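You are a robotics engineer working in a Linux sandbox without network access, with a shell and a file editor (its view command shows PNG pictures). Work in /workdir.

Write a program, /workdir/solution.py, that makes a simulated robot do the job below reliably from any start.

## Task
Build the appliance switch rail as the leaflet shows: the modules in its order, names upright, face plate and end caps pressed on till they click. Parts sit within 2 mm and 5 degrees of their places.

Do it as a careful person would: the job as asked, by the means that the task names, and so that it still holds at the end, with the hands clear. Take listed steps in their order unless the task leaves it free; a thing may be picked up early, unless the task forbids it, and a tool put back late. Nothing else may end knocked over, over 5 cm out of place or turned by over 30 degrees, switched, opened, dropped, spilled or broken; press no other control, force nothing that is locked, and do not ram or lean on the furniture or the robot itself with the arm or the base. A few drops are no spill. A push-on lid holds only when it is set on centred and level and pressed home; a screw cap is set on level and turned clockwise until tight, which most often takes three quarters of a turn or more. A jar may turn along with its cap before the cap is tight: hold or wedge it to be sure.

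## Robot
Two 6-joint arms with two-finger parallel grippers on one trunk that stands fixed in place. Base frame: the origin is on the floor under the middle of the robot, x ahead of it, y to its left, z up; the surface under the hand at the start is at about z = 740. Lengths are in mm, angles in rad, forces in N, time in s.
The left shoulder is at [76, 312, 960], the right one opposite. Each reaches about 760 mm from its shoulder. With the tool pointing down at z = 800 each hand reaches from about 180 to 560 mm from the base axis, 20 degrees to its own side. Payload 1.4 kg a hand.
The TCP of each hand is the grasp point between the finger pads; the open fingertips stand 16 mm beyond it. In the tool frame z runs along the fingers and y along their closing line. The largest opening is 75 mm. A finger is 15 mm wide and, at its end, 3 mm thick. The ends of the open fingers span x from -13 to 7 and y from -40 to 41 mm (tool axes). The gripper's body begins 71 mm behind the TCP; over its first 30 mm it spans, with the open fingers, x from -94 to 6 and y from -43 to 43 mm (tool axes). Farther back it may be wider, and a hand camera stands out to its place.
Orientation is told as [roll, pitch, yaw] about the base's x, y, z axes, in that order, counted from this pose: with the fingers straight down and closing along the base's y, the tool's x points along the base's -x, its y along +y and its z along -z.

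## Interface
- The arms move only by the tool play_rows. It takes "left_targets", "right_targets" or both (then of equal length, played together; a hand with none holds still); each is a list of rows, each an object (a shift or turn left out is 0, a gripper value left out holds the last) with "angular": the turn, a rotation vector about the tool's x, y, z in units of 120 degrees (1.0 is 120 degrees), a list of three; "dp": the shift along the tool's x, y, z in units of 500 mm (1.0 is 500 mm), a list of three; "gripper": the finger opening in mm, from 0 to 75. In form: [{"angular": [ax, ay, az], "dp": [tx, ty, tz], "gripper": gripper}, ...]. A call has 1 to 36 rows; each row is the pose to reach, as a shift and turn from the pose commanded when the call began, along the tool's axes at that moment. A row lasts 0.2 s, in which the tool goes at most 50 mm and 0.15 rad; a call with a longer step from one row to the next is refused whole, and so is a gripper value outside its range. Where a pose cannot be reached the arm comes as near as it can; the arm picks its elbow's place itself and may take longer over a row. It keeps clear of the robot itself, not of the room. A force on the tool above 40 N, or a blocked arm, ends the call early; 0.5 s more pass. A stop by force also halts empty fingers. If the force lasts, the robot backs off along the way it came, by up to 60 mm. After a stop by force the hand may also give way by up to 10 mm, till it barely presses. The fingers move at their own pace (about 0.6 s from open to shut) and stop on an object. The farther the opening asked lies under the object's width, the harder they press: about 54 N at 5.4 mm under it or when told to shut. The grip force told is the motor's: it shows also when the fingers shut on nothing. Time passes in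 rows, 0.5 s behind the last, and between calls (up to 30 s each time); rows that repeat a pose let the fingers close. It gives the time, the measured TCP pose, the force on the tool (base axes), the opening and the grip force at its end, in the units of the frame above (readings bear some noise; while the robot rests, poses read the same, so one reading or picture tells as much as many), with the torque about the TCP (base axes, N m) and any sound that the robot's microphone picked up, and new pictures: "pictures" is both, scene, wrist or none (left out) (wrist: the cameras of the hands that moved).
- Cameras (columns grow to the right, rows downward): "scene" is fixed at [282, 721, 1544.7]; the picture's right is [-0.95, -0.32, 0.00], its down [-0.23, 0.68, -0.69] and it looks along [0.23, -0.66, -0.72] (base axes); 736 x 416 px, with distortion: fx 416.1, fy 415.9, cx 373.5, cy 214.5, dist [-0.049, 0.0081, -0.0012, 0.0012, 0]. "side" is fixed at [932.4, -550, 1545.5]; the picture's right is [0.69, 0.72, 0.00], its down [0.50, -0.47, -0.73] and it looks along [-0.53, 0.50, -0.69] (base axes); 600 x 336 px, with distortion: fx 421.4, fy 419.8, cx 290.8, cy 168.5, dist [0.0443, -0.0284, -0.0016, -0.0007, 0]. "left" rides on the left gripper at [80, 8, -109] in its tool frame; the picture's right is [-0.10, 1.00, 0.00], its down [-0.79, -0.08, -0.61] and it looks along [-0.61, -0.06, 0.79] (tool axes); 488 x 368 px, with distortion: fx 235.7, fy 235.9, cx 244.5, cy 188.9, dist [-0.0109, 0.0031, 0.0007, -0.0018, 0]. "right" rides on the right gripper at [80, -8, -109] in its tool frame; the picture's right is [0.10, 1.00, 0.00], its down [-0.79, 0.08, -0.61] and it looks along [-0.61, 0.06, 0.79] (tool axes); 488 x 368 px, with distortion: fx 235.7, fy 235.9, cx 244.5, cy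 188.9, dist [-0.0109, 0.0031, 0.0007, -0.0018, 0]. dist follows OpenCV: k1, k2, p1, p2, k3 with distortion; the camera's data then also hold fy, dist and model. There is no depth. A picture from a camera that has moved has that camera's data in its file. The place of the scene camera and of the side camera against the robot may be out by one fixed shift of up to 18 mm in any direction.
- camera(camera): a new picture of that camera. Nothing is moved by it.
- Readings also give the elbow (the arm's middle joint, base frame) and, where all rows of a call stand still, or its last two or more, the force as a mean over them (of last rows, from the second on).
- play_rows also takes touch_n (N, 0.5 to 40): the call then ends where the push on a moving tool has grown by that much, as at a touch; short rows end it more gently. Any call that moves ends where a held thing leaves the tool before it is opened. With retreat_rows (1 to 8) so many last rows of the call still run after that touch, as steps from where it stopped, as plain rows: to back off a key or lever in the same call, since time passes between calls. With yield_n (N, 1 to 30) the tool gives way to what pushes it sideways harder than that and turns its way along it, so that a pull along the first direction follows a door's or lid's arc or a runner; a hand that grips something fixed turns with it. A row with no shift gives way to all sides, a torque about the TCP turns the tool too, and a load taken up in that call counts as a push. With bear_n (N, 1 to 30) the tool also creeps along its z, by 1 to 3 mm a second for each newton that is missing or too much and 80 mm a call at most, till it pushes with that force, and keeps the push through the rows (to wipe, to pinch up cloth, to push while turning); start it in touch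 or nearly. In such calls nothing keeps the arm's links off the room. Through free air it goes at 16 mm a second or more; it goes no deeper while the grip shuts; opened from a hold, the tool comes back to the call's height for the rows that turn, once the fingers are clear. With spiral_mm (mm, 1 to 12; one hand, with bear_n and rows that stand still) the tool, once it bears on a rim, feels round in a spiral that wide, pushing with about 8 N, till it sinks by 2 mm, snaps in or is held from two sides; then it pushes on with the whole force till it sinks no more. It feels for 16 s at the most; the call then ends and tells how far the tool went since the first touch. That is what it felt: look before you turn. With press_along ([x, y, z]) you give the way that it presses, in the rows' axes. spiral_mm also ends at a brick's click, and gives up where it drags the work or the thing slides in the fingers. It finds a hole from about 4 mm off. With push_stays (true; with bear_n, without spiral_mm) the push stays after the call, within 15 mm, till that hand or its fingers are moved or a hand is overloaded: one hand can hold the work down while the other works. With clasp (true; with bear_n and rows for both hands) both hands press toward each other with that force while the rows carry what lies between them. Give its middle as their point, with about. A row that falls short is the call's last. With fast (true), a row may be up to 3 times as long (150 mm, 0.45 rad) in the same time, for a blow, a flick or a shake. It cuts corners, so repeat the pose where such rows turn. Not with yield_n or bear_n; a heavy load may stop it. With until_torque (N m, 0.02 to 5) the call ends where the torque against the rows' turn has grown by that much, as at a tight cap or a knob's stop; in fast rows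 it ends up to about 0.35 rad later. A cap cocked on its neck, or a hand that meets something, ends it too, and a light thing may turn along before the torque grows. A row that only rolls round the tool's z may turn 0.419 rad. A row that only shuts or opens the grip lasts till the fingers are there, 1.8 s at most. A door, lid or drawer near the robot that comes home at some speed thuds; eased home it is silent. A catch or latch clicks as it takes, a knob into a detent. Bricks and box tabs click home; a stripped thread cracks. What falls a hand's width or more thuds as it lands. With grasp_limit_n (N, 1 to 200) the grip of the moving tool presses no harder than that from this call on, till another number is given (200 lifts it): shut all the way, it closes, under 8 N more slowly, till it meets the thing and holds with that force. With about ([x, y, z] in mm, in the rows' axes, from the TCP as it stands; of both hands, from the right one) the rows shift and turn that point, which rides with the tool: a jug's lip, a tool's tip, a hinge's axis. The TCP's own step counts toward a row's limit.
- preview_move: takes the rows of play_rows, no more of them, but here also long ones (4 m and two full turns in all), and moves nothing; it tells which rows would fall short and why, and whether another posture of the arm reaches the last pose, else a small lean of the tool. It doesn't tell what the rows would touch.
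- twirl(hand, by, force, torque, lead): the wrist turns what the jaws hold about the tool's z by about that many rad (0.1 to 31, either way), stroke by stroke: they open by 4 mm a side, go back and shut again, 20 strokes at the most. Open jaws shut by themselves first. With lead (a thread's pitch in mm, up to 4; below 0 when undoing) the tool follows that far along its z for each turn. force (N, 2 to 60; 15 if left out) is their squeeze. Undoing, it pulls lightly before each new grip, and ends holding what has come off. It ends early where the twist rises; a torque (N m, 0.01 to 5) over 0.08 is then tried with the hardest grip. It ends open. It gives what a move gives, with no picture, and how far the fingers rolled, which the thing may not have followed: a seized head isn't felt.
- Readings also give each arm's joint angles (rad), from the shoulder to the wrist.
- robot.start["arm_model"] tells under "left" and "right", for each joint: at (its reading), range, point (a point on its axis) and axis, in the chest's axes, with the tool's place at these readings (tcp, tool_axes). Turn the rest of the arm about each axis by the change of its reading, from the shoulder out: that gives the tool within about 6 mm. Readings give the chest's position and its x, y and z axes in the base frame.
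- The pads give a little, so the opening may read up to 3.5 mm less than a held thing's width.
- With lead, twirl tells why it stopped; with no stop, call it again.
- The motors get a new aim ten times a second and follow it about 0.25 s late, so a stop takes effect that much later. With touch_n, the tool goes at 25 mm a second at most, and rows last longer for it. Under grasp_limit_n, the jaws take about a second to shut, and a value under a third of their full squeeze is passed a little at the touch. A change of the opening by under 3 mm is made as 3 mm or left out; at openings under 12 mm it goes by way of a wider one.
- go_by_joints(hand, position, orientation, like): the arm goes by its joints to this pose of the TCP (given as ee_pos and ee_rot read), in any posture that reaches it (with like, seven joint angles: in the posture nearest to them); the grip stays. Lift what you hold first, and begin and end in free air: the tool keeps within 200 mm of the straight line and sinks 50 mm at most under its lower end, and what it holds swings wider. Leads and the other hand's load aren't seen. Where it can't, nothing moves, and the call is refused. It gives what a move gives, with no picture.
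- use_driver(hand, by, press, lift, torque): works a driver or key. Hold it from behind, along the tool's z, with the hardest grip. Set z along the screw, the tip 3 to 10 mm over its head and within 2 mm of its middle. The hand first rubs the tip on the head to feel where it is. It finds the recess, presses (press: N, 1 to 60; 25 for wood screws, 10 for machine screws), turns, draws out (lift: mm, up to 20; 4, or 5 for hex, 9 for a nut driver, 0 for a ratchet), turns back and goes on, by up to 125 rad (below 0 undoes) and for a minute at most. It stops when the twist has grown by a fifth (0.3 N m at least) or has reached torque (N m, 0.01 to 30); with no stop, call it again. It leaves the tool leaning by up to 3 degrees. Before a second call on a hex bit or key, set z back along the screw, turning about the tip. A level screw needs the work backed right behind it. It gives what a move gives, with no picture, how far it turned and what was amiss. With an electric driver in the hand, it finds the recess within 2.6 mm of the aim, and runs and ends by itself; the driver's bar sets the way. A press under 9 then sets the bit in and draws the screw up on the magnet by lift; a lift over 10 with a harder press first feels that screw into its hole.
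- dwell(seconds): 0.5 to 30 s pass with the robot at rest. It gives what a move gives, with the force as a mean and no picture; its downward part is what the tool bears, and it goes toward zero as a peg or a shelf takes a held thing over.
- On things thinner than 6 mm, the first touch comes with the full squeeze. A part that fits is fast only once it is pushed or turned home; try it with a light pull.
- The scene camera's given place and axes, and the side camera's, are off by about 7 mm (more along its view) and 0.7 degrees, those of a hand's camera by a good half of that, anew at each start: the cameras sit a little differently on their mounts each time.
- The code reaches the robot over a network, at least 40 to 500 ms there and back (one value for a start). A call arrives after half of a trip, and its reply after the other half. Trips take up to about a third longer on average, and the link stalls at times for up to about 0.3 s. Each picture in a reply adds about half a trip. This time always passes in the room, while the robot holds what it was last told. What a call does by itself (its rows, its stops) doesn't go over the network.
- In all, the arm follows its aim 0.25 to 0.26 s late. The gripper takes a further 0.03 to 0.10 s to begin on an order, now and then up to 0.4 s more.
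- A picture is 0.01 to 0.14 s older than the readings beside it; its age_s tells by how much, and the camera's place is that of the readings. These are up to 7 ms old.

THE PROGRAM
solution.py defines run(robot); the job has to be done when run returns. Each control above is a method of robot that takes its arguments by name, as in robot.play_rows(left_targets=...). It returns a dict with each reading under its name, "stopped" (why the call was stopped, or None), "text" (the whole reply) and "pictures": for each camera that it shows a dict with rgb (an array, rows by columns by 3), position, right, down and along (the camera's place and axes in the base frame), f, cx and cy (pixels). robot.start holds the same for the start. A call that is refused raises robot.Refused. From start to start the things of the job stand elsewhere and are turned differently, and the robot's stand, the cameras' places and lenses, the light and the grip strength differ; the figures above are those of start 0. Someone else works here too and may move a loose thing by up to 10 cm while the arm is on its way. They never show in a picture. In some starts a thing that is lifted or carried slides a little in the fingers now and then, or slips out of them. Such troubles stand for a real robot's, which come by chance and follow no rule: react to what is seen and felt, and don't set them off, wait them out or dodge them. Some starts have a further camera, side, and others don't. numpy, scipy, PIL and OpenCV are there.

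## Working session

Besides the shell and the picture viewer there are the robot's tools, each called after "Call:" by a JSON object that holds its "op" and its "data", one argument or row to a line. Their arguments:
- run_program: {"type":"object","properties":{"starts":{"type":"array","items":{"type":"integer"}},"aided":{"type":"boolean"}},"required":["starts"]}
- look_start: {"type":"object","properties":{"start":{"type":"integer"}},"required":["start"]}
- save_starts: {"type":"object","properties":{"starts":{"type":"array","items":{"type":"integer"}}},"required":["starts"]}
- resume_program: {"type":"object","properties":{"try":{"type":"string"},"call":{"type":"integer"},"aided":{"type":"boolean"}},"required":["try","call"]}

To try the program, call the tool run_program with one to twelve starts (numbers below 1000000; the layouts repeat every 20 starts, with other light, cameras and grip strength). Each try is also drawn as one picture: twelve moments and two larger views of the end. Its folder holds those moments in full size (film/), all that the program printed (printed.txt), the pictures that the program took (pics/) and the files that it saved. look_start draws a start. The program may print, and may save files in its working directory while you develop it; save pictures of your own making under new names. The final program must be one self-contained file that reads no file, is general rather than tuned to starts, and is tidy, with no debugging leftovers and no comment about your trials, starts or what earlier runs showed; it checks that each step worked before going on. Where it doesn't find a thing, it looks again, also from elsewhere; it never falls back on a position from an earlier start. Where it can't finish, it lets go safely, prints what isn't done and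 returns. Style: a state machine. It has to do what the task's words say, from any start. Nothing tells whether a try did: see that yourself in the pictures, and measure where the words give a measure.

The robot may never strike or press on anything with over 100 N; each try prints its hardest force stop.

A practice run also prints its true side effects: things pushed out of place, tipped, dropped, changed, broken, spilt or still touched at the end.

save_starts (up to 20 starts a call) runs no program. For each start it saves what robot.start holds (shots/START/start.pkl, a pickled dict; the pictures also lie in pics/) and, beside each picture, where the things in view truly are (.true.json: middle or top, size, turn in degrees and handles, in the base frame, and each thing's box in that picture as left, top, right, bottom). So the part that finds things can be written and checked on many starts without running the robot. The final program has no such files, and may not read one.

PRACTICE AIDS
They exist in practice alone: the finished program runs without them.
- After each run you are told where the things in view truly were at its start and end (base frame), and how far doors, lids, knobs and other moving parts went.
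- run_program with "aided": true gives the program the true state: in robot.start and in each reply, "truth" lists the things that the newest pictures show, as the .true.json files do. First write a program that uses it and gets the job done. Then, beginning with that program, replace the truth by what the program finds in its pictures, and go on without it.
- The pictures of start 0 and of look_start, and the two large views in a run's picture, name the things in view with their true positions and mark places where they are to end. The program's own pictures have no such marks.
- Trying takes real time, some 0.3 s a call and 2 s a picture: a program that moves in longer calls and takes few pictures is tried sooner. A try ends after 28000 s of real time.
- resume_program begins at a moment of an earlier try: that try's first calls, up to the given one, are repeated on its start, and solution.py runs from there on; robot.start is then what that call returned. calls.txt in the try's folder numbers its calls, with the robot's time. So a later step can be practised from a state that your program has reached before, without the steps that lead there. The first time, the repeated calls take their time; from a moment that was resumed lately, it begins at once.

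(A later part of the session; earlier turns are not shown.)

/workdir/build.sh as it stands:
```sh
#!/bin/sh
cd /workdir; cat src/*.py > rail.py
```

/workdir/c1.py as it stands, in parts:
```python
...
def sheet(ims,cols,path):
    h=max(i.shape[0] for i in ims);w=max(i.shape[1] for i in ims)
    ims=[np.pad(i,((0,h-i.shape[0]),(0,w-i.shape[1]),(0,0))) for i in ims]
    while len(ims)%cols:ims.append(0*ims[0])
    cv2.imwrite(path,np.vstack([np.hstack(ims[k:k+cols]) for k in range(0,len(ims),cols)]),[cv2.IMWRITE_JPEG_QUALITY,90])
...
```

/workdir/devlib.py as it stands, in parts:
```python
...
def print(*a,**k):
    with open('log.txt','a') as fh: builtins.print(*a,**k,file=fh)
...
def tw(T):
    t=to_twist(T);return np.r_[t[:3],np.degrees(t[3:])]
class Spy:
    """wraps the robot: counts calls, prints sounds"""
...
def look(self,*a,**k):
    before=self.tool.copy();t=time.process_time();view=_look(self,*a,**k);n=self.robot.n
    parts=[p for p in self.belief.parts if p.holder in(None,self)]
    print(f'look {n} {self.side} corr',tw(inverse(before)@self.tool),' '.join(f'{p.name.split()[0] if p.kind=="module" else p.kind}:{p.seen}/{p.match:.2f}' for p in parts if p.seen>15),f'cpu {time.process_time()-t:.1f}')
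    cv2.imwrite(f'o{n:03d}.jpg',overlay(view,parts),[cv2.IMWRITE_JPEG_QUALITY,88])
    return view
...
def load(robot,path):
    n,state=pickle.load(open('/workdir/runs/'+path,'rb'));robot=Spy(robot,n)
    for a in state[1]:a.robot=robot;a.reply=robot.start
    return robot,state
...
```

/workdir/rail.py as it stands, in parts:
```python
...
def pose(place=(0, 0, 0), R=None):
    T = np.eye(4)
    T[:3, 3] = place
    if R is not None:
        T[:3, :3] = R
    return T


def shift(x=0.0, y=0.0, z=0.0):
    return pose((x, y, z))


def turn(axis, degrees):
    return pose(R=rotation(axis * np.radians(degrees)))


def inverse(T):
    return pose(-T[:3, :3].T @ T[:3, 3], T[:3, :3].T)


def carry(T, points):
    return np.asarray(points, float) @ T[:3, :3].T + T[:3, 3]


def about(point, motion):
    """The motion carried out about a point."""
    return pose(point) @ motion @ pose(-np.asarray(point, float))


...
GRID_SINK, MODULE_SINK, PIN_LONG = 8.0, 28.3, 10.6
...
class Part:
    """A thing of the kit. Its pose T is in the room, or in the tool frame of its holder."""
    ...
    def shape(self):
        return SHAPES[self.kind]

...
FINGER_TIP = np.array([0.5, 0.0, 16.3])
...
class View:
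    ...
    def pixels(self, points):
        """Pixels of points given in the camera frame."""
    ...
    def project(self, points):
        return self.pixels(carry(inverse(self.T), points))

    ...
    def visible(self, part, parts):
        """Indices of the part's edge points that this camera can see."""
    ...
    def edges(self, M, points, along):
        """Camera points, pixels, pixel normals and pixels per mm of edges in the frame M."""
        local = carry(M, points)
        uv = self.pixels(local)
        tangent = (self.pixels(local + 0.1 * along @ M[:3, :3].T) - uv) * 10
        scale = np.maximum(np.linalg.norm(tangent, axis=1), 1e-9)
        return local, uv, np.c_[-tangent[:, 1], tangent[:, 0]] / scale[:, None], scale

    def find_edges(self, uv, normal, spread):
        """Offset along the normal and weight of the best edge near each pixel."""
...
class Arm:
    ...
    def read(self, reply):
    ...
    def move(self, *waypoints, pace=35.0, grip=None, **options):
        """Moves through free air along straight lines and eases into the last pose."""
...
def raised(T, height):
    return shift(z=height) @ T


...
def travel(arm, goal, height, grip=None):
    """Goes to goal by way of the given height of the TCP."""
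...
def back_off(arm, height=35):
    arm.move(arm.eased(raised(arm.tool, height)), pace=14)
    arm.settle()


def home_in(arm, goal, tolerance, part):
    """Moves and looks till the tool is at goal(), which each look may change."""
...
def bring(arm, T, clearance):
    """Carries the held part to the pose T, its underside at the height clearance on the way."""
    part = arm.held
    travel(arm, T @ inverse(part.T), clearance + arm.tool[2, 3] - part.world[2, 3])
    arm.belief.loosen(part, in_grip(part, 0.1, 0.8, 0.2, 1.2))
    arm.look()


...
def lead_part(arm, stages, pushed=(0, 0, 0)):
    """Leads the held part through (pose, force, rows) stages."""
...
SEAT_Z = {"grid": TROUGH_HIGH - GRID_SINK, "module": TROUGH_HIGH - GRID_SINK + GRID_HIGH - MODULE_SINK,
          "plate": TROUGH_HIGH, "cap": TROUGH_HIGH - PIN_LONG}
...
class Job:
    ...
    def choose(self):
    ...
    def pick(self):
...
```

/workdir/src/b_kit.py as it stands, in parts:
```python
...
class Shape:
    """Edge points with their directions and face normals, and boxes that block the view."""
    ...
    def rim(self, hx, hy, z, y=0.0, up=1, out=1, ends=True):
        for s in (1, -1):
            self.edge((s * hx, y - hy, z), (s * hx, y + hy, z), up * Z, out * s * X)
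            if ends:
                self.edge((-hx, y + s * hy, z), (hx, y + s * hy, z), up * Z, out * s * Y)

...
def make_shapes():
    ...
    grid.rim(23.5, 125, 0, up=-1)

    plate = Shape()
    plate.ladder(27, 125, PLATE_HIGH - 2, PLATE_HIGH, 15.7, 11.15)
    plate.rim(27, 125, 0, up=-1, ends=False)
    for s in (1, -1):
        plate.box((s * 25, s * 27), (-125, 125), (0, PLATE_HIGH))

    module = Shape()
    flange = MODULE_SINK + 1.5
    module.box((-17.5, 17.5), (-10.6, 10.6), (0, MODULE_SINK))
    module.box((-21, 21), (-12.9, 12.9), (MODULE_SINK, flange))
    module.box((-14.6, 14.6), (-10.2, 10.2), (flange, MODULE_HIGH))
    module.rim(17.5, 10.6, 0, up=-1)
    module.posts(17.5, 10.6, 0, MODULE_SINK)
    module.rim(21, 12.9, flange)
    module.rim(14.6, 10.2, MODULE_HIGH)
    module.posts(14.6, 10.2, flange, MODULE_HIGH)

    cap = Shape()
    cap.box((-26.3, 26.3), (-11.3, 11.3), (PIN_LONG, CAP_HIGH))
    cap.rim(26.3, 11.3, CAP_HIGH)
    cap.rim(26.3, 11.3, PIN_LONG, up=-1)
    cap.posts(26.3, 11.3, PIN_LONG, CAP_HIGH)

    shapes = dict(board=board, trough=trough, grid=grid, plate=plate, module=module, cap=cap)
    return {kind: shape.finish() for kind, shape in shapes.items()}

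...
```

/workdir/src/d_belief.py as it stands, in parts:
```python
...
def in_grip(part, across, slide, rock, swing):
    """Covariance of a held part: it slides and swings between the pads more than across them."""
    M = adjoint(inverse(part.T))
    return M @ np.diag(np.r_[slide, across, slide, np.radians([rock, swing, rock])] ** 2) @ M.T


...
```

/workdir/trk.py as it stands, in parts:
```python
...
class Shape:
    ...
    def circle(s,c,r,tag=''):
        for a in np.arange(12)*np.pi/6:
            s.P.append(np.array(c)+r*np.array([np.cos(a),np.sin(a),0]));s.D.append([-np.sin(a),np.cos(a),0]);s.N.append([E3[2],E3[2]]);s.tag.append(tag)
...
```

View /workdir/v/a.jpg

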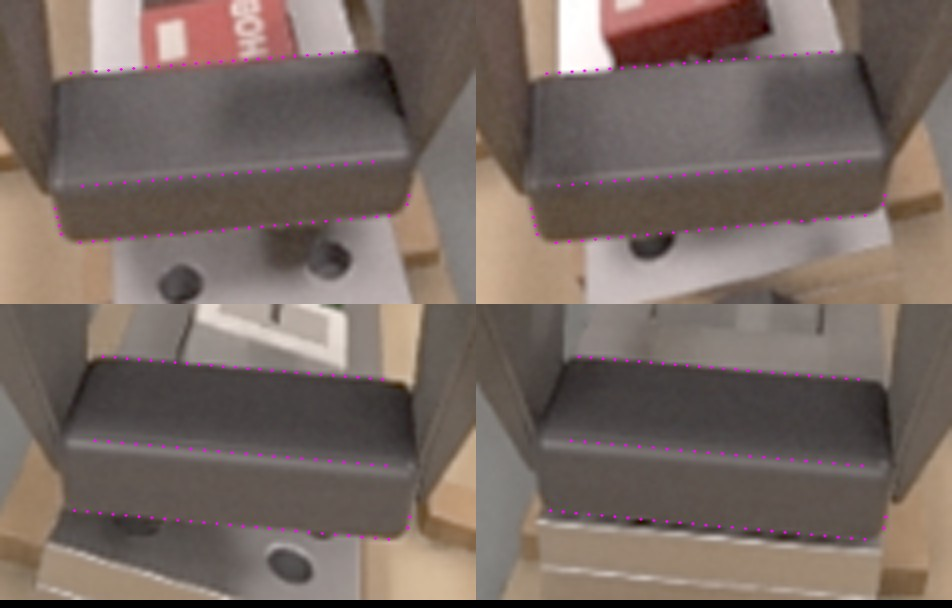

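```bash
cd /workdir && cat > c2.py <<'E'
from c1 import *
def crop2(L,sc=3,pad=40):
    v=L['view'];P=[(Part(k,w,c),held) for _,k,c,w,held,*_ in L['parts']]
    parts=[p for p,_ in P];p=[p for p,h in P if h is not None][0]
    uv=v.project(carry(p.world,p.shape.points));c=uv.mean(0);lo=np.maximum(c-(65,65),0).astype(int);hi=lo+(130,110)
    im=(255*(v.rgb/255.)**.55).astype(np.uint8)[lo[1]:hi[1],lo[0]:hi[0],::-1]
    im=cv2.resize(im,None,fx=sc,fy=sc,interpolation=cv2.INTER_CUBIC)
    for q in parts:
        i=v.visible(q,parts)
        for u in v.project(carry(q.world,q.shape.points[i])):cv2.circle(im,tuple(np.round(((u-lo+.5)*sc-.5)*16).astype(int)),12,(255,0,255) if q is p else (0,255,0),-1,cv2.LINE_AA,4)
    return cv2.rotate(im,cv2.ROTATE_180)
if __name__=='__main__':
    ims=[]
    for run in(100,101,102,103,104,113):
        looks,moves=pickle.load(open(f'tmp/rep_019_start{run}.pkl','rb'));prev=None;done=False
        for L in looks:
            h=[p for p in L['parts'] if p[4] is not None]
            if h and h[0][1]=='cap':
                tr=[p for p in L['parts'] if p[1]=='trough'][0][3];b=[p for p in L['parts'] if p[1]=='board'][0][3]
                print(run,L['n'],L['side'],L['touching'],'grip',tw(h[0][4])[:3],'off',tw(inverse(tr@shift(0,L['step'],23.4))@h[0][3]),'trough',tw(inverse(b)@tr)[:3])
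                if L['side']=='right' and L['touching'] and not done:ims+=[crop2(prev),crop2(L)];done=True
                prev=L
    sheet(ims,4,'v/a.jpg')
E
python3 c2.py
```

```text
100 295 left None grip [ 3.9 -0.1 29.9] off [ 0.5 -0.3 32.3  1.6 -8.  -0.2] trough [-84.3   1.2   0.6]
100 297 left None grip [ 3.7 -0.1 29.9] off [  2.7   1.7  19.8  -0.1 -16.   -0.2] trough [-84.4   0.9   0.6]
100 299 left None grip [ 3.6 -0.1 30. ] off [  2.8   2.1  18.2   0.1 -16.2   0.1] trough [-84.4   0.7   0.6]
100 301 left None grip [ 3.5 -0.1 30. ] off [  0.6   0.6  17.8  -0.2 -15.8   0. ] trough [-84.4   0.6   0.6]
100 303 left True grip [ 3.5 -0.1 30.2] off [-0.7 -0.9  1.3  0.1  0.1  0. ] trough [-84.5   0.4   0.6]
100 316 right None grip [ 3.6  0.1 31.1] off [-0.9 -0.1 31.4  1.3 -7.5  0.3] trough [-84.1  -0.7   0.6]
100 318 right None grip [ 3.3  0.1 31.3] off [  2.   -2.   16.3   0.4 -15.5   0. ] trough [-84.1  -0.6   0.6]
100 320 right None grip [ 3.   0.1 31.6] off [  1.7   0.5  18.9   0.6 -15.7  -0. ] trough [-84.1  -0.5   0.6]
100 322 right True grip [ 2.9  0.1 31.8] off [-6.4 -3.8  7.6 -0.2  1.1 -0.7] trough [-84.1  -0.4   0.6]
100 324 right None grip [ 4.7  0.1 30.3] off [-5.4 -4.5 47.6 -6.4  0.8 -0.5] trough [-84.1  -0.5   0.6]
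100 326 right None grip [ 5.6  0.2 29.5] off [ 0.7 -1.3 32.4 -1.2 -7.6 -0.2] trough [-84.1  -0.5   0.6]
100 328 right None grip [ 5.8  0.3 29.1] off [  2.2  -3.3  18.6  -0.4 -15.9  -0.1] trough [-84.6   1.1   0.6]
100 330 right None grip [ 6.1  0.3 28.8] off [  1.   -0.8  18.9  -0.1 -16.   -0.2] trough [-84.9   1.2   0.6]
100 332 right True grip [ 6.3  0.4 28.5] off [-0.9 -1.1  2.2 -0.2  0.1 -0.1] trough [-84.9   1.2   0.6]
101 259 left None grip [ 2.5 -0.  31.5] off [ 1.7 -0.2 32.1  1.7 -8.2 -0.4] trough [-84.7   0.1   0.5]
101 261 left None grip [ 2.6 -0.  31.6] off [  2.1   2.2  18.5   0.6 -15.9   0.3] trough [-84.7  -0.1   0.5]
101 263 left None grip [ 2.6 -0.  31.7] off [  1.6   1.7  17.9   0.6 -16.   -0. ] trough [-84.7  -0.2   0.5]
101 265 left True grip [ 2.6 -0.  31.8] off [-0.7 -1.2  1.  -0.6  0.   0.1] trough [-84.8  -0.2   0.5]
101 280 right None grip [ 3.4  0.  30.9] off [-1.1  0.4 31.5  1.2 -7.8  0.4] trough [-84.3  -1.1   0.5]
101 282 right None grip [ 3.1  0.1 31.2] off [  1.5  -1.2  16.9   0.1 -15.7   0.1] trough [-84.3  -0.9   0.5]
101 284 right None grip [ 2.9  0.1 31.4] off [  1.5  -1.   16.9   0.3 -15.6   0.1] trough [-84.3  -0.9   0.5]
101 286 right None grip [ 2.8  0.1 31.5] off [  1.8  -1.5  17.6   0.2 -15.8  -0.3] trough [-84.3  -0.8   0.5]
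101 288 right True grip [ 2.6  0.1 31.8] off [-5.8 -3.3  9.1 -0.3  0.8 -0.1] trough [-84.3  -0.6   0.5]
101 290 right None grip [ 5.3  0.  28.9] off [-6.6 -6.6 51.  -5.5  1.   0.2] trough [-84.3  -0.8   0.5]
101 292 right None grip [ 5.9  0.1 28.6] off [ 3.2 -0.6 34.6 -1.2 -8.   0. ] trough [-84.3  -0.8   0.5]
101 294 right None grip [ 6.   0.2 28.4] off [  0.2  -0.6  19.9  -0.3 -15.9  -0.3] trough [-84.3  -0.8   0.5]
101 296 right None grip [ 6.2  0.2 28.2] off [ -0.9  -0.7  15.4  -0.2 -15.4   0.1] trough [-84.3  -0.8   0.5]
101 298 right None grip [ 6.2  0.3 28.2] off [  2.   -2.1  17.7  -0.2 -15.9  -0. ] trough [-84.3  -0.7   0.5]
101 300 right True grip [ 6.2  0.3 28.1] off [-0.7 -2.7  3.7 -0.3  0.2 -0.1] trough [-84.4  -0.6   0.5]
102 235 left None grip [-0.1 -0.  35.2] off [ 0.8 -0.4 34.4  1.3 -8.   0. ] trough [-84.5   1.    0.6]
102 237 left None grip [ 0.1 -0.  35. ] off [  2.    1.7  18.3   0.5 -15.8   0.3] trough [-84.6   0.8   0.6]
102 239 left True grip [ 0.3  0.  35. ] off [-4.5  1.9  9.   0.4  0.4  0.1] trough [-84.6   0.6   0.6]
102 241 left None grip [ 3.2 -0.2 32.3] off [-3.9  4.7 50.9  2.4  0.2  0.3] trough [-84.6   0.8   0.6]
102 243 left None grip [ 2.3 -0.2 33. ] off [ 2.3 -0.4 33.8 -0.2 -7.8  0. ] trough [-84.6   0.8   0.6]
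102 245 left None grip [ 2.1 -0.3 33.1] off [  2.1  -0.3  20.2  -0.5 -16.   -0.3] trough [-84.6   0.8   0.6]
102 247 left None grip [ 2.  -0.3 33.1] off [  2.4   0.2  17.6  -0.2 -16.3  -0.1] trough [-84.7   0.7   0.6]
102 249 left True grip [ 1.8 -0.3 33.5] off [-0.4  0.4  2.2 -0.1 -0.2  0.1] trough [-84.7   0.7   0.6]
102 262 right None grip [ 3.8  0.  28.1] off [-0.8  0.4 33.7  1.4 -8.1  0.3] trough [-84.2   0.    0.6]
102 264 right None grip [ 3.6  0.  28.4] off [  2.2  -1.9  17.6   0.2 -15.8  -0.2] trough [-84.2   0.2   0.6]
102 266 right None grip [ 3.3 -0.  28.6] off [  1.5  -1.   17.4   0.3 -15.8  -0.1] trough [-84.2   0.2   0.6]
102 268 right True grip [ 3.1 -0.1 28.8] off [-2.9 -2.1  9.3 -0.   0.6 -0.3] trough [-84.3   0.5   0.6]
102 270 right None grip [ 5.4 -0.1 26.6] off [-2.5 -4.5 49.5 -5.   0.8 -0.1] trough [-84.4   0.4   0.6]
102 272 right None grip [ 6.   0.  26.1] off [ 2.7 -1.3 34.1 -0.8 -8.2 -0.1] trough [-84.5   0.4   0.6]
102 274 right None grip [ 6.2  0.1 25.8] off [  1.4  -1.3  19.4  -0.4 -15.7  -0. ] trough [-84.5   0.5   0.6]
102 276 right True grip [ 6.3  0.1 25.6] off [-0.3 -2.3  3.4 -0.2 -0.3 -0. ] trough [-84.6   0.6   0.6]
103 247 left None grip [ 2.3 -0.  31.8] off [ 1.8 -0.1 34.4  2.  -8.4 -0.2] trough [-84.5   0.5   0.7]
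103 249 left None grip [ 2.5  0.  31.8] off [  3.5   1.   19.4   0.8 -15.8  -0.1] trough [-84.5   0.4   0.7]
103 251 left None grip [ 2.6  0.  31.8] off [  1.    1.4  17.9   0.6 -15.9  -0.1] trough [-84.5   0.3   0.7]
103 253 left True grip [ 2.6  0.  31.8] off [-0.2 -0.3  1.9 -0.5 -0.3  0.5] trough [-84.5   0.2   0.7]
103 268 right None grip [ 3.8  0.1 32.3] off [ 1.3  1.1 31.   1.7 -7.7  0.5] trough [-84.3  -0.6   0.7]
103 270 right None grip [ 3.5  0.1 32.5] off [  1.6  -1.2  15.5   0.3 -15.2  -0.3] trough [-84.3  -0.4   0.7]
103 272 right None grip [ 3.4  0.1 32.7] off [  1.8  -0.7  16.5  -0.1 -15.8  -0.1] trough [-84.4  -0.3   0.7]
103 274 right None grip [ 3.2  0.1 32.9] off [  2.1  -0.4  18.    0.1 -15.9  -0. ] trough [-84.4  -0.2   0.7]
103 276 right True grip [ 3.2  0.1 33. ] off [-5.  -2.5  9.2 -0.1  0.8 -0.3] trough [-84.4   0.    0.7]
103 278 right None grip [ 5.8  0.2 30.4] off [-5.4 -5.6 50.9 -5.6  1.  -0.5] trough [-84.3  -0.3   0.7]
103 280 right None grip [ 6.4  0.1 29.8] off [ 1.8 -1.9 33.2 -1.1 -8.  -0.1] trough [-84.3  -0.3   0.7]
103 282 right None grip [ 6.4  0.2 29.7] off [  0.8   0.1  19.2  -0.2 -15.8  -0.1] trough [-84.4  -0.2   0.7]
103 284 right None grip [ 6.4  0.2 29.6] off [  0.8  -0.5  17.4   0.1 -15.9   0.1] trough [-84.4  -0.2   0.7]
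103 286 right None grip [ 6.4  0.3 29.6] off [  1.7  -1.1  19.6  -0.2 -15.8  -0.1] trough [-84.4  -0.2   0.7]
103 288 right True grip [ 6.6  0.3 29.5] off [-0.3 -2.6  3.5 -0.1  0.3 -0.1] trough [-84.5  -0.1   0.7]
104 250 left None grip [ 3.4  0.1 30.2] off [ 2.3  0.6 33.4  1.6 -8.6 -0.4] trough [-84.6   0.6   0.7]
104 252 left None grip [ 3.4  0.1 30.2] off [  2.2   0.1  18.8   0.3 -15.6  -0.2] trough [-84.5   0.5   0.7]
104 254 left True grip [ 3.4  0.2 30.4] off [-0.8 -0.5  1.4  0.3  0.1 -0.2] trough [-84.6   0.5   0.7]
104 267 right None grip [ 4.6 -0.  29.7] off [-0.5  0.3 31.9  1.8 -7.7  0.1] trough [-84.4  -0.4   0.7]
104 269 right None grip [ 4.4 -0.  29.8] off [  1.6  -0.3  17.8   0.3 -15.4  -0.1] trough [-84.4  -0.3   0.7]
104 271 right True grip [ 4.2 -0.1 30. ] off [-3.  -2.4  9.2  0.4  0.4 -0.2] trough [-84.4  -0.1   0.7]
104 273 right None grip [ 7.1 -0.  27.2] off [-2.6 -6.5 48.6 -4.9  0.5 -0.3] trough [-84.4  -0.    0.7]
104 275 right None grip [ 7.4 -0.  26.9] off [ 1.9 -0.4 34.2 -0.7 -8.  -0.1] trough [-84.4  -0.    0.7]
104 277 right None grip [ 7.5 -0.1 26.7] off [  2.5  -0.4  20.2  -0.  -15.9  -0. ] trough [-84.4  -0.    0.7]
104 279 right None grip [ 7.6 -0.1 26.6] off [  1.6  -1.   18.4  -0.1 -16.    0.2] trough [-84.4   0.    0.7]
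104 281 right True grip [ 7.6 -0.1 26.6] off [-0.3 -2.7  3.8  0.1 -0.3 -0.1] trough [-84.5   0.2   0.7]
113 243 left None grip [ 1.1  0.1 31.2] off [-0.6  2.  29.6  1.3 -8.1 -0.4] trough [-84.5   1.    0.7]
113 245 left None grip [ 1.1  0.1 31.3] off [  3.2   0.4  20.9   0.2 -16.    0.2] trough [-84.5   0.8   0.7]
113 247 left None grip [ 1.   0.1 31.4] off [  2.6   0.2  19.3  -0.  -16.5   0.1] trough [-84.6   0.7   0.7]
113 249 left True grip [ 1.1  0.1 31.6] off [-3.   1.2  8.4  0.3  0.4 -0.1] trough [-84.3   0.3   0.7]
113 251 left None grip [ 2.5  0.  30.8] off [-1.9  2.  48.   2.   0.2  0.1] trough [-84.7   0.8   0.7]
113 253 left None grip [ 1.5  0.1 31.6] off [ 1.9 -0.3 32.9 -0.5 -7.9 -0.1] trough [-84.9   0.8   0.7]
113 255 left None grip [ 1.3  0.1 31.7] off [  2.1   0.8  19.3  -0.4 -15.7  -0.2] trough [-85.    0.8   0.7]
113 257 left True grip [ 1.  0. 32.] off [-0.4 -2.  -0.  -0.6 -0.  -0.4] trough [-85.    0.5   0.7]
113 272 right None grip [ 3.9  0.1 30.6] off [-1.8 -0.4 26.6  0.9 -7.3 -0.1] trough [-84.5   0.3   0.7]
113 274 right None grip [ 3.6  0.2 30.7] off [  2.1  -0.7  16.4   0.4 -15.4  -0.1] trough [-84.5   0.4   0.7]
113 276 right None grip [ 3.4  0.2 30.8] off [  1.8  -0.8  16.6   0.1 -15.5  -0.3] trough [-84.5   0.4   0.7]
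113 278 right None grip [ 3.3  0.2 30.9] off [  1.8  -1.2  17.    0.1 -15.9  -0. ] trough [-84.5   0.5   0.7]
113 280 right True grip [ 3.2  0.2 31.1] off [-7.8 -3.8  8.5  0.   1.4 -0.5] trough [-84.5   0.7   0.7]
113 282 right None grip [ 6.   0.2 28.3] off [-7.3 -6.1 50.6 -6.3  1.5 -0.5] trough [-84.5   0.6   0.7]
113 284 right None grip [ 6.   0.2 28.5] off [ 2.  -0.1 34.2 -0.9 -8.  -0.1] trough [-84.5   0.6   0.7]
113 286 right None grip [ 6.1  0.2 28.4] off [  1.2  -1.9  18.6   0.1 -16.    0.2] trough [-84.5   0.6   0.7]
113 288 right None grip [ 6.2  0.2 28.4] off [  1.5  -1.6  18.9  -0.1 -16.   -0.1] trough [-84.5   0.7   0.7]
113 290 right True grip [ 6.2  0.3 27.7] off [-0.6 -1.5  3.   4.6 -0.1 -0.1] trough [-84.5   0.7   0.7]
```

View /workdir/v/a.jpg

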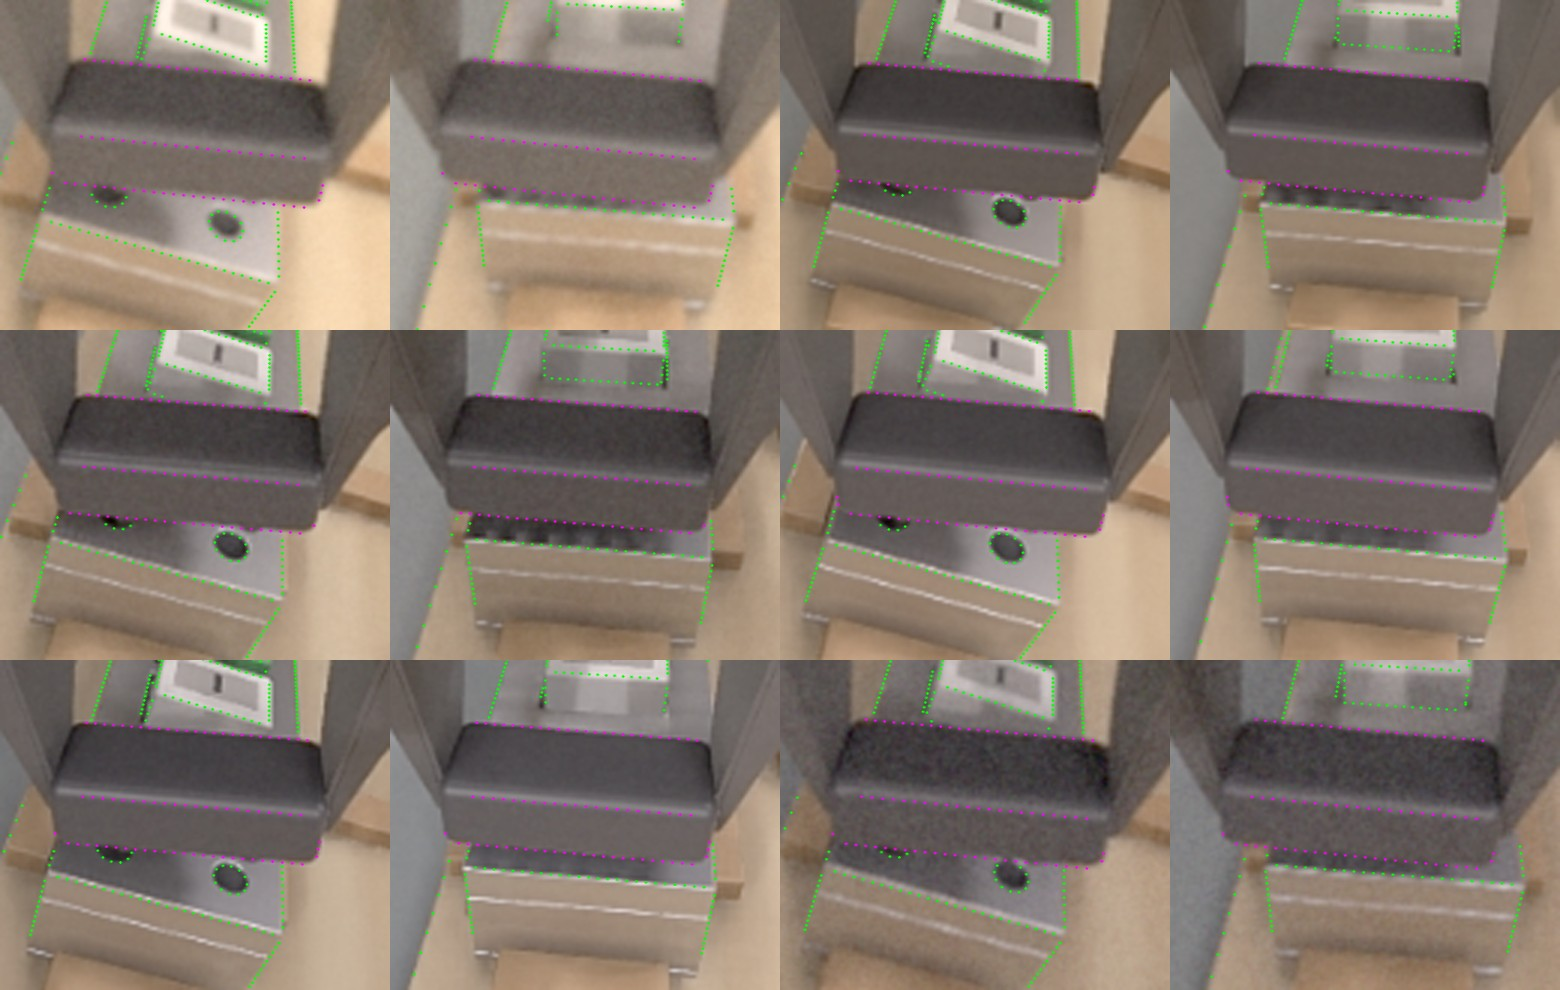

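```bash
cd /workdir && cat > c3.py <<'E'
from devlib import *
import collections
np.set_printoptions(precision=2)
R=collections.defaultdict(list)
for run in(100,101,102,103,104,113):
    looks,moves=pickle.load(open(f'tmp/rep_019_start{run}.pkl','rb'))
    offs=[]
    for L in looks:
        h=[p for p in L['parts'] if p[4] is not None]
        if not(h and L['touching']):continue
        kind=h[0][1];base=[p for p in L['parts'] if p[1]==('grid' if kind in('module','plate') else 'trough')][0][3]
        seat=base@shift(0,L['step'],SEAT_Z[kind]-(SEAT_Z['grid'] if kind in('module','plate') else 0))
        off=tw(inverse(seat)@h[0][3])
        if kind=='module':
            offs.append(f"{h[0][2][0]}{L['side'][0]}{off[:3].round(1)}")
            v=L['view'];v.image=cv2.GaussianBlur(12*np.sqrt(v.rgb.astype(np.float32)+6),(0,0),0.6)
            parts=[Part(k,w,c) for _,k,c,w,held,*_ in L['parts'] if held is None]
            if abs(off[2])>4:continue
            # slide along the ray till it is at the seat's height
            ray=h[0][3][:3,3]+(0,0,40)-v.T[:3,3];p=Part('module',pose(ray*(-off[2]/ray[2]))@h[0][3])
            i=v.visible(p,parts+[p]);M=inverse(v.T)@p.T
            loc,uv,n,sc=v.edges(M,p.shape.points[i],p.shape.along[i]);o,w=v.find_edges(uv,n,1.3)
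            cen=v.pixels(carry(M,[0,0,37]));sg=np.sign(((uv-cen)*n).sum(1))
            s=1 if L['side']=='left' else -1
            for k,pt,al in zip(range(len(i)),p.shape.points[i],p.shape.along[i]):
                if w[k]>.1:
                    a='xyz'[np.abs(al).argmax()];key=(a,)+tuple(round(float(c*(s if j==1 else 1)),1) for j,c in enumerate(pt) if 'xyz'[j]!=a)
                    R[key,h[0][2]=='pale'].append(o[k]*sg[k]*loc[k,2]/236)
    print(run,' '.join(offs))
for k in sorted(R):
    if len(R[k])>15:print(k,len(R[k]),np.percentile(R[k],[25,50,75]))
E
python3 c3.py; cat > c4.py <<'E'
from devlib import *
import sys,glob
for f in sorted(glob.glob('tmp/rep_%s*'%sys.argv[1])):
    looks,moves=pickle.load(open(f,'rb'));prev=None;out=[]
    for L in looks:
        h=[p for p in L['parts'] if p[4] is not None]
        if h and prev is not None and not any(p[4] is not None for p in prev['parts']):
            w=[p for p in prev['parts'] if p[0]==h[0][0]][0][3];T0=inverse(prev['tool'])@w
            d=tw(h[0][4]@inverse(T0));c=carry(h[0][4],carry(inverse(T0),FINGER_TIP))-FINGER_TIP
            out.append(f"{h[0][1][0]}({c[0]:.1f},{c[2]:.1f},{d[4]:.0f})")
        prev=L
    print(f[-7:-4],' '.join(out))
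E
python3 c4.py 019
```

```text
100 rl[-0.6  0.3  0.7] bl[-0.4  0.2  0.6] yl[-0.6  0.6  1.8] gr[-0.5  0.1  1. ] pl[-0.4  1.2  1.9] pl[-0.2  1.4  2.7] pr[-0.2 -2.   2.4] pr[-0.6 -8.5  6.7] pr[-0.4 -8.8  6.9] pr[-0.4 -8.9  6.9] pr[-0.3 -1.3  2.1]
101 rl[-0.7  0.3  1. ] bl[-0.5  0.6  1.5] yl[-0.6  0.9  1.7] gr[-0.3 -0.8  1.3] pl[-0.2  1.4  1.9] pl[-0.2  0.9  1.8] pr[-0.2 -0.9  1. ] pr[-0.2 -0.7  0.8]
102 rl[-0.2  0.1  0.7] bl[-0.2  0.4  0.9] yl[-0.7  0.8  1.4] gr[-0.4 -0.8  1.1] pl[-0.4  0.9  1.6] pl[-0.1  1.   1.8] pr[ 0.2 -1.3  1.1] pr[-0.4 -0.6  0.8]
103 rl[-0.5  0.1  0.7] bl[-0.3  0.2  0.6] yl[-0.7  0.2  0.9] gr[-0.3 -0.2  0.7] pl[-0.5  0.9  1.7] pl[-0.3  0.5  1.3] pr[-0.2 -0.6  0.9] pr[-0.3 -0.2  0.4]
104 rl[-0.7  0.1  0.6] bl[-0.5  0.4  1.4] yl[-0.3  0.7  1.3] gr[-0.5 -0.6  1. ] pl[-0.6  0.9  1.1] pl[-0.2  0.8  1.1] pr[ 0.2 -0.9  0.9] pr[-0.1 -0.6  0.9]
113 rl[-0.7  0.4  1.1] bl[-0.1  0.2  0.4] yl[-0.5  0.7  1.3] gr[-0.3 -0.1  0.9] pl[-0.1  1.5  2. ] pl[-0.3  1.2  1.6] pr[-0.2 -1.1  1.8] pr[-0.2 -1.2  1.7]
(('x', -10.2, 43.7), False) 293 [0.07 0.27 0.38]
(('x', -10.2, 43.7), True) 296 [0.05 0.26 0.49]
(('x', 10.2, 43.7), False) 270 [0.04 0.15 0.24]
(('x', 10.2, 43.7), True) 267 [-0.1   0.04  0.17]
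(('x', 10.6, 0.0), False) 135 [-0.24  0.18  0.53]
(('x', 12.9, 29.8), False) 472 [-0.03  0.06  0.23]
(('x', 12.9, 29.8), True) 137 [-0.07  0.35  1.18]
(('y', -21.0, 29.8), False) 107 [-0.06  0.01  0.1 ]
(('y', -21.0, 29.8), True) 98 [0.09 0.16 0.23]
(('y', 21.0, 29.8), False) 116 [0.26 0.37 0.51]
(('y', 21.0, 29.8), True) 119 [0.24 0.33 0.49]
(('z', -14.6, 10.2), False) 27 [-0.17  0.01  0.05]
(('z', 14.6, 10.2), False) 50 [-0.03  0.09  0.21]
100 p(-0.2,-0.2,0) g(-0.4,0.3,-0) m(-0.4,-0.7,1) m(0.9,-0.6,1) m(0.1,-0.3,0) m(0.6,-0.7,-1) m(-0.4,-1.6,2) m(0.3,-1.2,-0) m(0.1,-0.3,-0) m(0.1,-1.5,1) m(-0.2,-1.5,1) p(0.1,-0.5,0) c(0.1,0.1,2) c(-0.4,0.6,-1)
101 p(0.1,-0.0,0) g(-0.5,0.1,-0) m(-0.3,-0.4,0) m(0.5,-0.5,-0) m(0.1,-0.7,-1) m(0.3,-0.5,-0) m(-0.6,-1.0,0) m(0.5,-0.8,-1) m(0.2,-0.4,-1) m(0.4,-0.6,1) m(-0.1,0.0,1) p(-0.2,-0.3,0) c(-0.1,0.1,1) c(-0.4,0.4,-1)
102 p(0.6,-0.5,0) g(-0.4,-0.2,0) m(-0.3,-0.3,0) m(0.6,-0.2,-1) m(0.4,-0.6,0) m(0.7,-1.5,-0) m(-0.2,-0.9,1) m(0.2,-1.1,-1) m(0.4,-0.9,-1) m(0.1,-0.3,0) m(-0.2,-0.1,1) p(-1.0,0.3,-0) c(-1.0,2.8,1) c(-0.1,-0.6,-1)
103 p(-0.5,-0.9,0) g(0.8,0.3,0) m(0.2,0.2,0) m(-0.2,-0.6,-0) m(0.1,0.2,-0) m(0.2,-1.0,-1) m(0.2,0.5,1) m(-0.4,-1.3,-1) m(0.2,0.0,-1) m(0.2,-0.9,1) m(-0.8,-2.1,1) p(-0.4,-1.1,-0) c(-0.4,1.7,2) c(-0.4,0.4,-1)
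104 p(-0.0,-0.1,0) g(-0.4,0.3,-0) m(-0.1,0.1,0) m(0.3,-0.2,-1) m(-0.2,-0.4,-1) m(0.4,-0.7,-0) m(-1.6,-1.4,1) m(0.1,-0.9,0) m(-0.2,-1.0,0) m(0.1,-0.3,1) m(-0.2,-0.1,1) p(-0.1,-0.2,0) c(-0.0,0.0,2) c(-0.4,-0.2,-1)
113 p(0.1,0.1,0) g(-0.0,0.0,0) m(-0.1,0.4,1) m(0.1,-0.8,-0) m(0.5,-2.2,0) m(-0.3,-0.7,2) m(-0.4,-0.9,1) m(-1.6,-2.2,-0) m(1.0,-0.5,0) m(0.0,-0.6,1) m(-0.3,-1.5,1) p(-0.4,0.3,-0) c(-0.8,0.5,1) c(-0.3,0.0,-1)
```

```bash
cd /workdir && python3 - <<'E'
import re
p='src/b_kit.py';s=open(p).read()
old=s[s.index("    module = Shape()"):s.index("    cap = Shape()")]
new=old.replace("17.5","17.6").replace("10.6","10.7").replace("(-21, 21), (-12.9, 12.9)","(-21.2, 21.2), (-13, 13)").replace("rim(21, 12.9","rim(21.2, 13").replace("14.6","14.75").replace("10.2","10.4")
s=s.replace(old,new);open(p,'w').write(s);print(new)
E
grep -n "## choose\|## inspect" runs/019_start101/log.txt | tail -5; grep -A4 "## inspect" runs/019_start10[0-3]/log.txt | cut -c1-260; cat runs/019_start10[0-4]/printed.txt | grep -c "may not"
```

```text
    module = Shape()
    flange = MODULE_SINK + 1.5
    module.box((-17.6, 17.6), (-10.7, 10.7), (0, MODULE_SINK))
    module.box((-21.2, 21.2), (-13, 13), (MODULE_SINK, flange))
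    module.box((-14.75, 14.75), (-10.4, 10.4), (flange, MODULE_HIGH))
    module.rim(17.6, 10.7, 0, up=-1)
    module.posts(17.6, 10.7, 0, MODULE_SINK)
    module.rim(21.2, 13, flange)
    module.rim(14.75, 10.4, MODULE_HIGH)
    module.posts(14.75, 10.4, flange, MODULE_HIGH)


169:## choose call 227 t=None face plate
186:## choose call 250 t=None end cap
203:## choose call 270 t=None end cap
231:## choose call 305 t=None 
232:## inspect call 305 t=None 
runs/019_start100/log.txt:## inspect call 339 t=None 
runs/019_start100/log.txt-look 341 right corr [-1.9 -1.   2.5 -0.1 -0.5 -0.4] board:298/0.94 trough:45/0.93 plate:608/0.78 blue:54/0.76 green:57/0.81 fuse:56/0.55 red:56/0.77 fuse:77/0.60 yellow:52/0.75 fuse:66/0.58 fuse:57/0.68 cap:85/0.68 cap:85/0.98 cpu 0.8
--
runs/019_start101/log.txt:## inspect call 305 t=None 
runs/019_start101/log.txt-look 307 right corr [-0.9 -2.5  1.3 -0.1 -0.5 -0.1] board:311/0.99 trough:86/0.92 plate:618/0.91 blue:57/0.95 green:57/0.86 fuse:52/0.75 red:56/0.96 yellow:52/0.87 fuse:57/0.98 fuse:56/1.00 cap:91/0.91 cap:85/0.85 fuse:57/0.82 cpu 0.5
--
runs/019_start102/log.txt:## inspect call 281 t=None 
runs/019_start102/log.txt-look 283 right corr [-0.7 -0.5  1.2  0.  -0.4 -0.2] board:313/0.98 trough:104/0.92 plate:615/0.91 blue:56/0.91 fuse:67/0.73 green:57/0.86 red:56/0.98 fuse:56/0.98 yellow:52/0.87 fuse:57/0.81 fuse:56/0.96 cap:91/0.95 cap:85/0.82 cpu 0.
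--
runs/019_start103/log.txt:## inspect call 293 t=None 
runs/019_start103/log.txt-look 295 right corr [-0.7 -1.1  0.7 -0.2 -0.6 -0.1] board:305/0.98 trough:46/0.80 plate:606/0.88 blue:57/0.93 green:57/0.89 red:56/0.95 fuse:52/0.90 fuse:57/0.95 fuse:57/0.81 yellow:52/0.75 fuse:56/0.93 cap:85/0.72 cap:90/0.90 cpu 0.2
15
```

```bash
cd /workdir && python3 - <<'E'
p='src/d_belief.py';s=open(p).read()
s=s.replace('''"""Covariance of a held part: it slides and swings between the pads more than across them."""''','''"""Covariance of a held part: between the pads it mostly slides toward the fingertips and swings."""''')
s=s.replace("np.r_[slide, across, slide, np.radians","np.r_[0.5 * slide, across, slide, np.radians")
open(p,'w').write(s)
E
./build.sh; cat > solution.py <<'E'
import sys;sys.path.insert(0,'/workdir')
from devlib import *
CK='019_start101/ck270.pkl'
def variant(arm,seat,end,name):
    cap=arm.held
    R={'A':16,'B':16,'C':28,'D':28}[name]
    def at(back,out,height,roll):
        return seat()@shift(back,out*end,PIN_LONG+height)@about((-17.5,0,0),turn(Y,-roll))
    out=0 if name in'AD' else 1.5
    travel(arm,at(2.5,out,12,R)@inverse(cap.T),800);arm.look()
    home_in(arm,lambda:at(2.5,out,3,R)@inverse(cap.T),1.2,cap)
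    across,inward=seat()[:3,0],-end*seat()[:3,1]
    if name in'AD':
        lead_part(arm,[(at(2.5,0,-2,R),-Z,5),(at(0,0,-3,R),-2.5*across-2*Z,6),(at(0,0,-4,8),-1.5*across-2*Z,3+R//14),(at(0,0,-5,0),-.5*across-2*Z,3),(at(0,0,-9,0),-3*Z,4)])
    else:
        lead_part(arm,[(at(2.5,out,-2,R),-Z,5),(at(2.5,-1,-2,R),2*inward-2*Z,5),(at(0,0,-3,R),-2.5*across+inward-2*Z,6),(at(0,0,-4,8),-1.5*across-2*Z,3+R//14),(at(0,0,-5,0),-.5*across-2*Z,3),(at(0,0,-9,0),-3*Z,4)])
def run(robot):
    n,job=pickle.load(open('/workdir/runs/'+CK,'rb'));robot=Spy(robot,n);job.robot=robot
    for a in job.arms:a.robot=robot;a.reply=robot.start
    job.choose();job.pick();arm=job.arm;step=job.steps[0];end=np.sign(step.y)
    bring(arm,raised(job.seat(step),32),822)
    for dx,dy in((0,0),(0,2),(0,-2),(1.5,1),(-1.5,-1),(-1.5,1),(1.5,-1),(0,0)):
        for name in'ABCD':
            try:
                variant(arm,lambda:job.seat(step)@shift(dx,dy*end),end,name)
                arm.look(touching=True)
                off=tw(inverse(job.seat(step))@arm.held.world)
                print('RES',name,dx,dy,'IN ' if off[2]<5 else 'out',off,arm.clicked,tw(arm.held.T)[:3])
            except Trouble as t:print('RES',name,dx,dy,t)
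            if arm.clicked:return
            back_off(arm,22)
E
```

```text
(no output)
```

Call:
{"op": "resume_program", "data": {
  "try": "019_start101",
  "call": 270
}}

```text
start 101: the program ran to its end; ended at 868 s after 294 calls; force stops 0; side effects: rail end1 is still touched; picture: runs/021_start101/film.png
truly, at the start (base frame, mm): module grid middle [571.0, 45.0, 768.0], turned -90.0 degrees; red hob module middle [493.0, -225.0, 774.0], turned -90.0 degrees; white fuse module middle [493.0, 250.0, 774.0], turned -90.0 degrees; blue fridge module middle [568.0, 415.0, 774.0], turned -90.0 degrees; white fuse module middle [493.0, 380.0, 774.0], turned -90.0 degrees; yellow hood module middle [493.0, 315.0, 774.0], turned -90.0 degrees; white fuse module middle [568.0, -325.0, 774.0], turned -90.0 degrees; green washer module middle [493.0, -160.0, 774.0], turned -90.0 degrees; white fuse module middle [493.0, -290.0, 774.0], turned -90.0 degrees; face plate middle [656.0, 45.0, 767.0], turned -90.0 degrees; end cap middle [493.0, 445.0, 766.0], turned -90.0 degrees; end cap middle [493.0, -355.0, 766.0], turned -90.0 degrees; aluminium trough middle [484.0, 56.0, 769.0], turned -90.0 degrees; switch kit board middle [568.0, 45.0, 751.0], turned -90.0 degrees
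truly, at the end (base frame, mm): module grid middle [484.0, 46.0, 786.0], turned -90.0 degrees; red hob module middle [483.0, 144.0, 788.0], turned -90.0 degrees; white fuse module middle [483.0, 116.0, 788.0], turned -90.0 degrees; blue fridge module middle [483.0, 88.0, 788.0], turned -90.0 degrees; white fuse module middle [483.0, 60.0, 788.0], turned -90.0 degrees; yellow hood module middle [483.0, 32.0, 788.0], turned -90.0 degrees; white fuse module middle [483.0, -52.0, 788.0], turned -90.0 degrees; green washer module middle [483.0, -24.0, 788.0], turned -90.0 degrees; white fuse module middle [483.0, 4.0, 788.0], turned -90.0 degrees; face plate middle [483.0, 46.0, 793.0], turned -90.0 degrees; end cap middle [483.0, 184.0, 790.0], turned -90.0 degrees; end cap middle [478.0, -99.0, 819.0], turned -91.0 degrees; aluminium trough middle [483.0, 56.0, 769.0], turned -90.0 degrees; switch kit board middle [568.0, 45.0, 751.0], turned -90.0 degrees; switch rail leaflet middle [813.0, -9.0, 873.0], turned -89.0 degrees
truly, parts that move: laser bracket slides from 0 (shut) to 160 (open) mm: -0 at the start, -0 to -0 on the way, -0 at the end; laser pole crank turns from 0 (shut) to 2880 (open) degrees: -0 at the start, -0 to -0 on the way, -0 at the end
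```

```bash
cd /workdir; grep RES $(ls -d runs/021*)/log.txt | sort -s -k2,2
```

```text
RES A 0 0 IN  [-0.8  0.6  1.6  0.5  0.5  0.1] False [ 3.5 -0.2 30.1]
RES A 0 2 out [-5.4 -4.4  8.7 -0.1  0.8 -0.3] False [ 2.8 -0.1 30.9]
RES A 0 -2 out [-1.3  0.4  8.1  0.1  0.1 -0.2] False [ 2.5 -0.  31.4]
RES A 1.5 1 out [-3.2 -1.4  8.1  0.3  0.5 -0.5] False [ 2.3 -0.  31.6]
RES A -1.5 -1 out [-5.5 -0.8  8.1  0.1  0.3 -0.1] False [ 2.2  0.  31.7]
RES A -1.5 1 out [-7.6 -3.6  7.8 -0.3  1.1 -0.4] False [ 2.2  0.1 31.8]
RES A 1.5 -1 out [-1.2  0.8  7.8  0.3  0.4  0. ] False [ 2.2  0.1 31.9]
RES A 0 0 out [-4.2 -2.3  8.   0.1  0.7 -0.3] False [ 2.1  0.1 32. ]
RES B 0 0 IN  [-0.5  0.8  1.5  0.5 -0.1  0.2] False [ 3.2 -0.1 30.4]
RES B 0 2 IN  [-0.2  1.5  0.8  1.1 -0.1  0.2] False [ 2.7 -0.1 31. ]
RES B 0 -2 IN  [-0.3  1.9  0.6  0.4  0.1  0.1] False [ 2.4 -0.  31.4]
RES B 1.5 1 IN  [-0.2  2.1  0.5  0.9  0.1  0.2] False [ 2.3 -0.  31.6]
RES B -1.5 -1 out [-8.   2.9  8.   0.6  1.   0.1] False [ 2.3  0.1 31.7]
RES B -1.5 1 out [-8.4 -1.4  7.9  0.1  1.1 -0.2] False [ 2.2  0.1 31.8]
RES B 1.5 -1 IN  [0.1 2.6 0.  0.7 0.4 0.2] False [ 2.1  0.  31.9]
RES B 0 0 out [-4.7  2.8  8.   0.9  0.6  0.1] False [ 2.1  0.1 32. ]
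RES C 0 0 out [-3.5  2.   8.9  0.6  0.3 -0.1] False [ 3.1 -0.1 30.6]
RES C 0 2 out [-6.5  2.4  8.5  0.7  0.9 -0.1] False [ 2.7 -0.1 31.1]
RES C 0 -2 out [-6.9  2.6  8.2  0.2  1.1 -0.4] False [ 2.5 -0.  31.4]
RES C 1.5 1 out [-5.3  2.8  8.1  1.   0.9 -0.1] False [ 2.3 -0.  31.6]
RES C -1.5 -1 out [-7.7  2.9  7.9  0.7  0.9 -0.2] False [ 2.3  0.1 31.7]
RES C -1.5 1 out [-9.1  2.2  7.8  0.6  1.1  0.1] False [ 2.2  0.1 31.9]
RES C 1.5 -1 out [-4.2  2.9  7.8  0.3  0.5 -0.1] False [ 2.2  0.  31.9]
RES C 0 0 out [-5.8  3.1  7.9  0.9  0.8 -0. ] False [ 2.2  0.1 32. ]
RES D 0 0 out [-4.6 -0.8  8.8  0.3  0.6 -0.4] False [ 3.  -0.1 30.7]
RES D 0 2 out [-5.4 -3.9  8.4  0.1  0.8 -0.4] False [ 2.6 -0.1 31.3]
RES D 0 -2 out [-3.5 -0.3  8.2 -0.   0.6 -0.5] False [ 2.5 -0.  31.5]
RES D 1.5 1 out [-3.9 -3.1  8.1 -0.1  0.8 -0.3] False [ 2.3  0.  31.7]
RES D -1.5 -1 out [-7.4 -1.9  7.9 -0.1  0.8 -0.2] False [ 2.3  0.  31.8]
RES D -1.5 1 out [-7.5 -4.6  7.7 -0.2  0.9 -0.4] False [ 2.2  0.1 31.9]
RES D 1.5 -1 out [-4.8 -2.   7.8 -0.3  1.  -0.3] False [ 2.2  0.  31.9]
RES D 0 0 out [-5.4 -3.4  7.9 -0.3  0.6 -0.5] False [ 2.2  0.1 32. ]
```

```bash
cd /workdir && cat > solution.py <<'E'
import sys;sys.path.insert(0,'/workdir')
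from devlib import *
CK='019_start101/ck270.pkl'
def variant(arm,seat,end,name):
    cap=arm.held
    R={'E':0,'F':6,'G':0}[name]
    def at(back,out,height,roll):
        return seat()@shift(back,out*end,PIN_LONG+height)@about((-14,0,0),turn(Y,-roll))
    x0={'E':3.5,'F':3.5,'G':3.5}[name]
    arm.move(at(x0,2,6,R)@inverse(cap.T),pace=14);arm.look(ignore=(cap,))
    across,inward=seat()[:3,0],-end*seat()[:3,1]
    D={'E':5,'F':5,'G':3}[name]
    lead_part(arm,[(at(x0,2,-2,R),-Z,5),(at(x0,-1,-2,R),2*inward-2*Z,5),(at(x0,-1,-3,R),2*inward-D*Z,2),(at(-3.5,0,-3,R),-across+1.5*inward-D*Z,12),
                   (at(3.5,0,-4,0),across+inward-D*Z,12),(at(0,0,-5,0),-D*Z,4),(at(0,0,-9,0),-3*Z,4)])
def run(robot):
    n,job=pickle.load(open('/workdir/runs/'+CK,'rb'));robot=Spy(robot,n);job.robot=robot
    for a in job.arms:a.robot=robot;a.reply=robot.start
    job.choose();job.pick();arm=job.arm;step=job.steps[0];end=np.sign(step.y)
    bring(arm,raised(job.seat(step),32),822)
    for dx,dy in((0,0),(0,2),(0,-2),(2,1),(-2,-1),(-2,1),(2,-1)):
        for name in'EFG':
            try:
                variant(arm,lambda:job.seat(step)@shift(dx,dy*end),end,name)
                arm.look(touching=True,ignore=(arm.held,))
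                off=tw(inverse(job.seat(step))@arm.held.world)
                print('RES',name,dx,dy,'IN ' if off[2]<5 else 'out',off,arm.clicked,tw(arm.held.T)[:3])
            except Trouble as t:print('RES',name,dx,dy,t)
            if arm.clicked:return
            back_off(arm,22)
E
```

```text
(no output)
```

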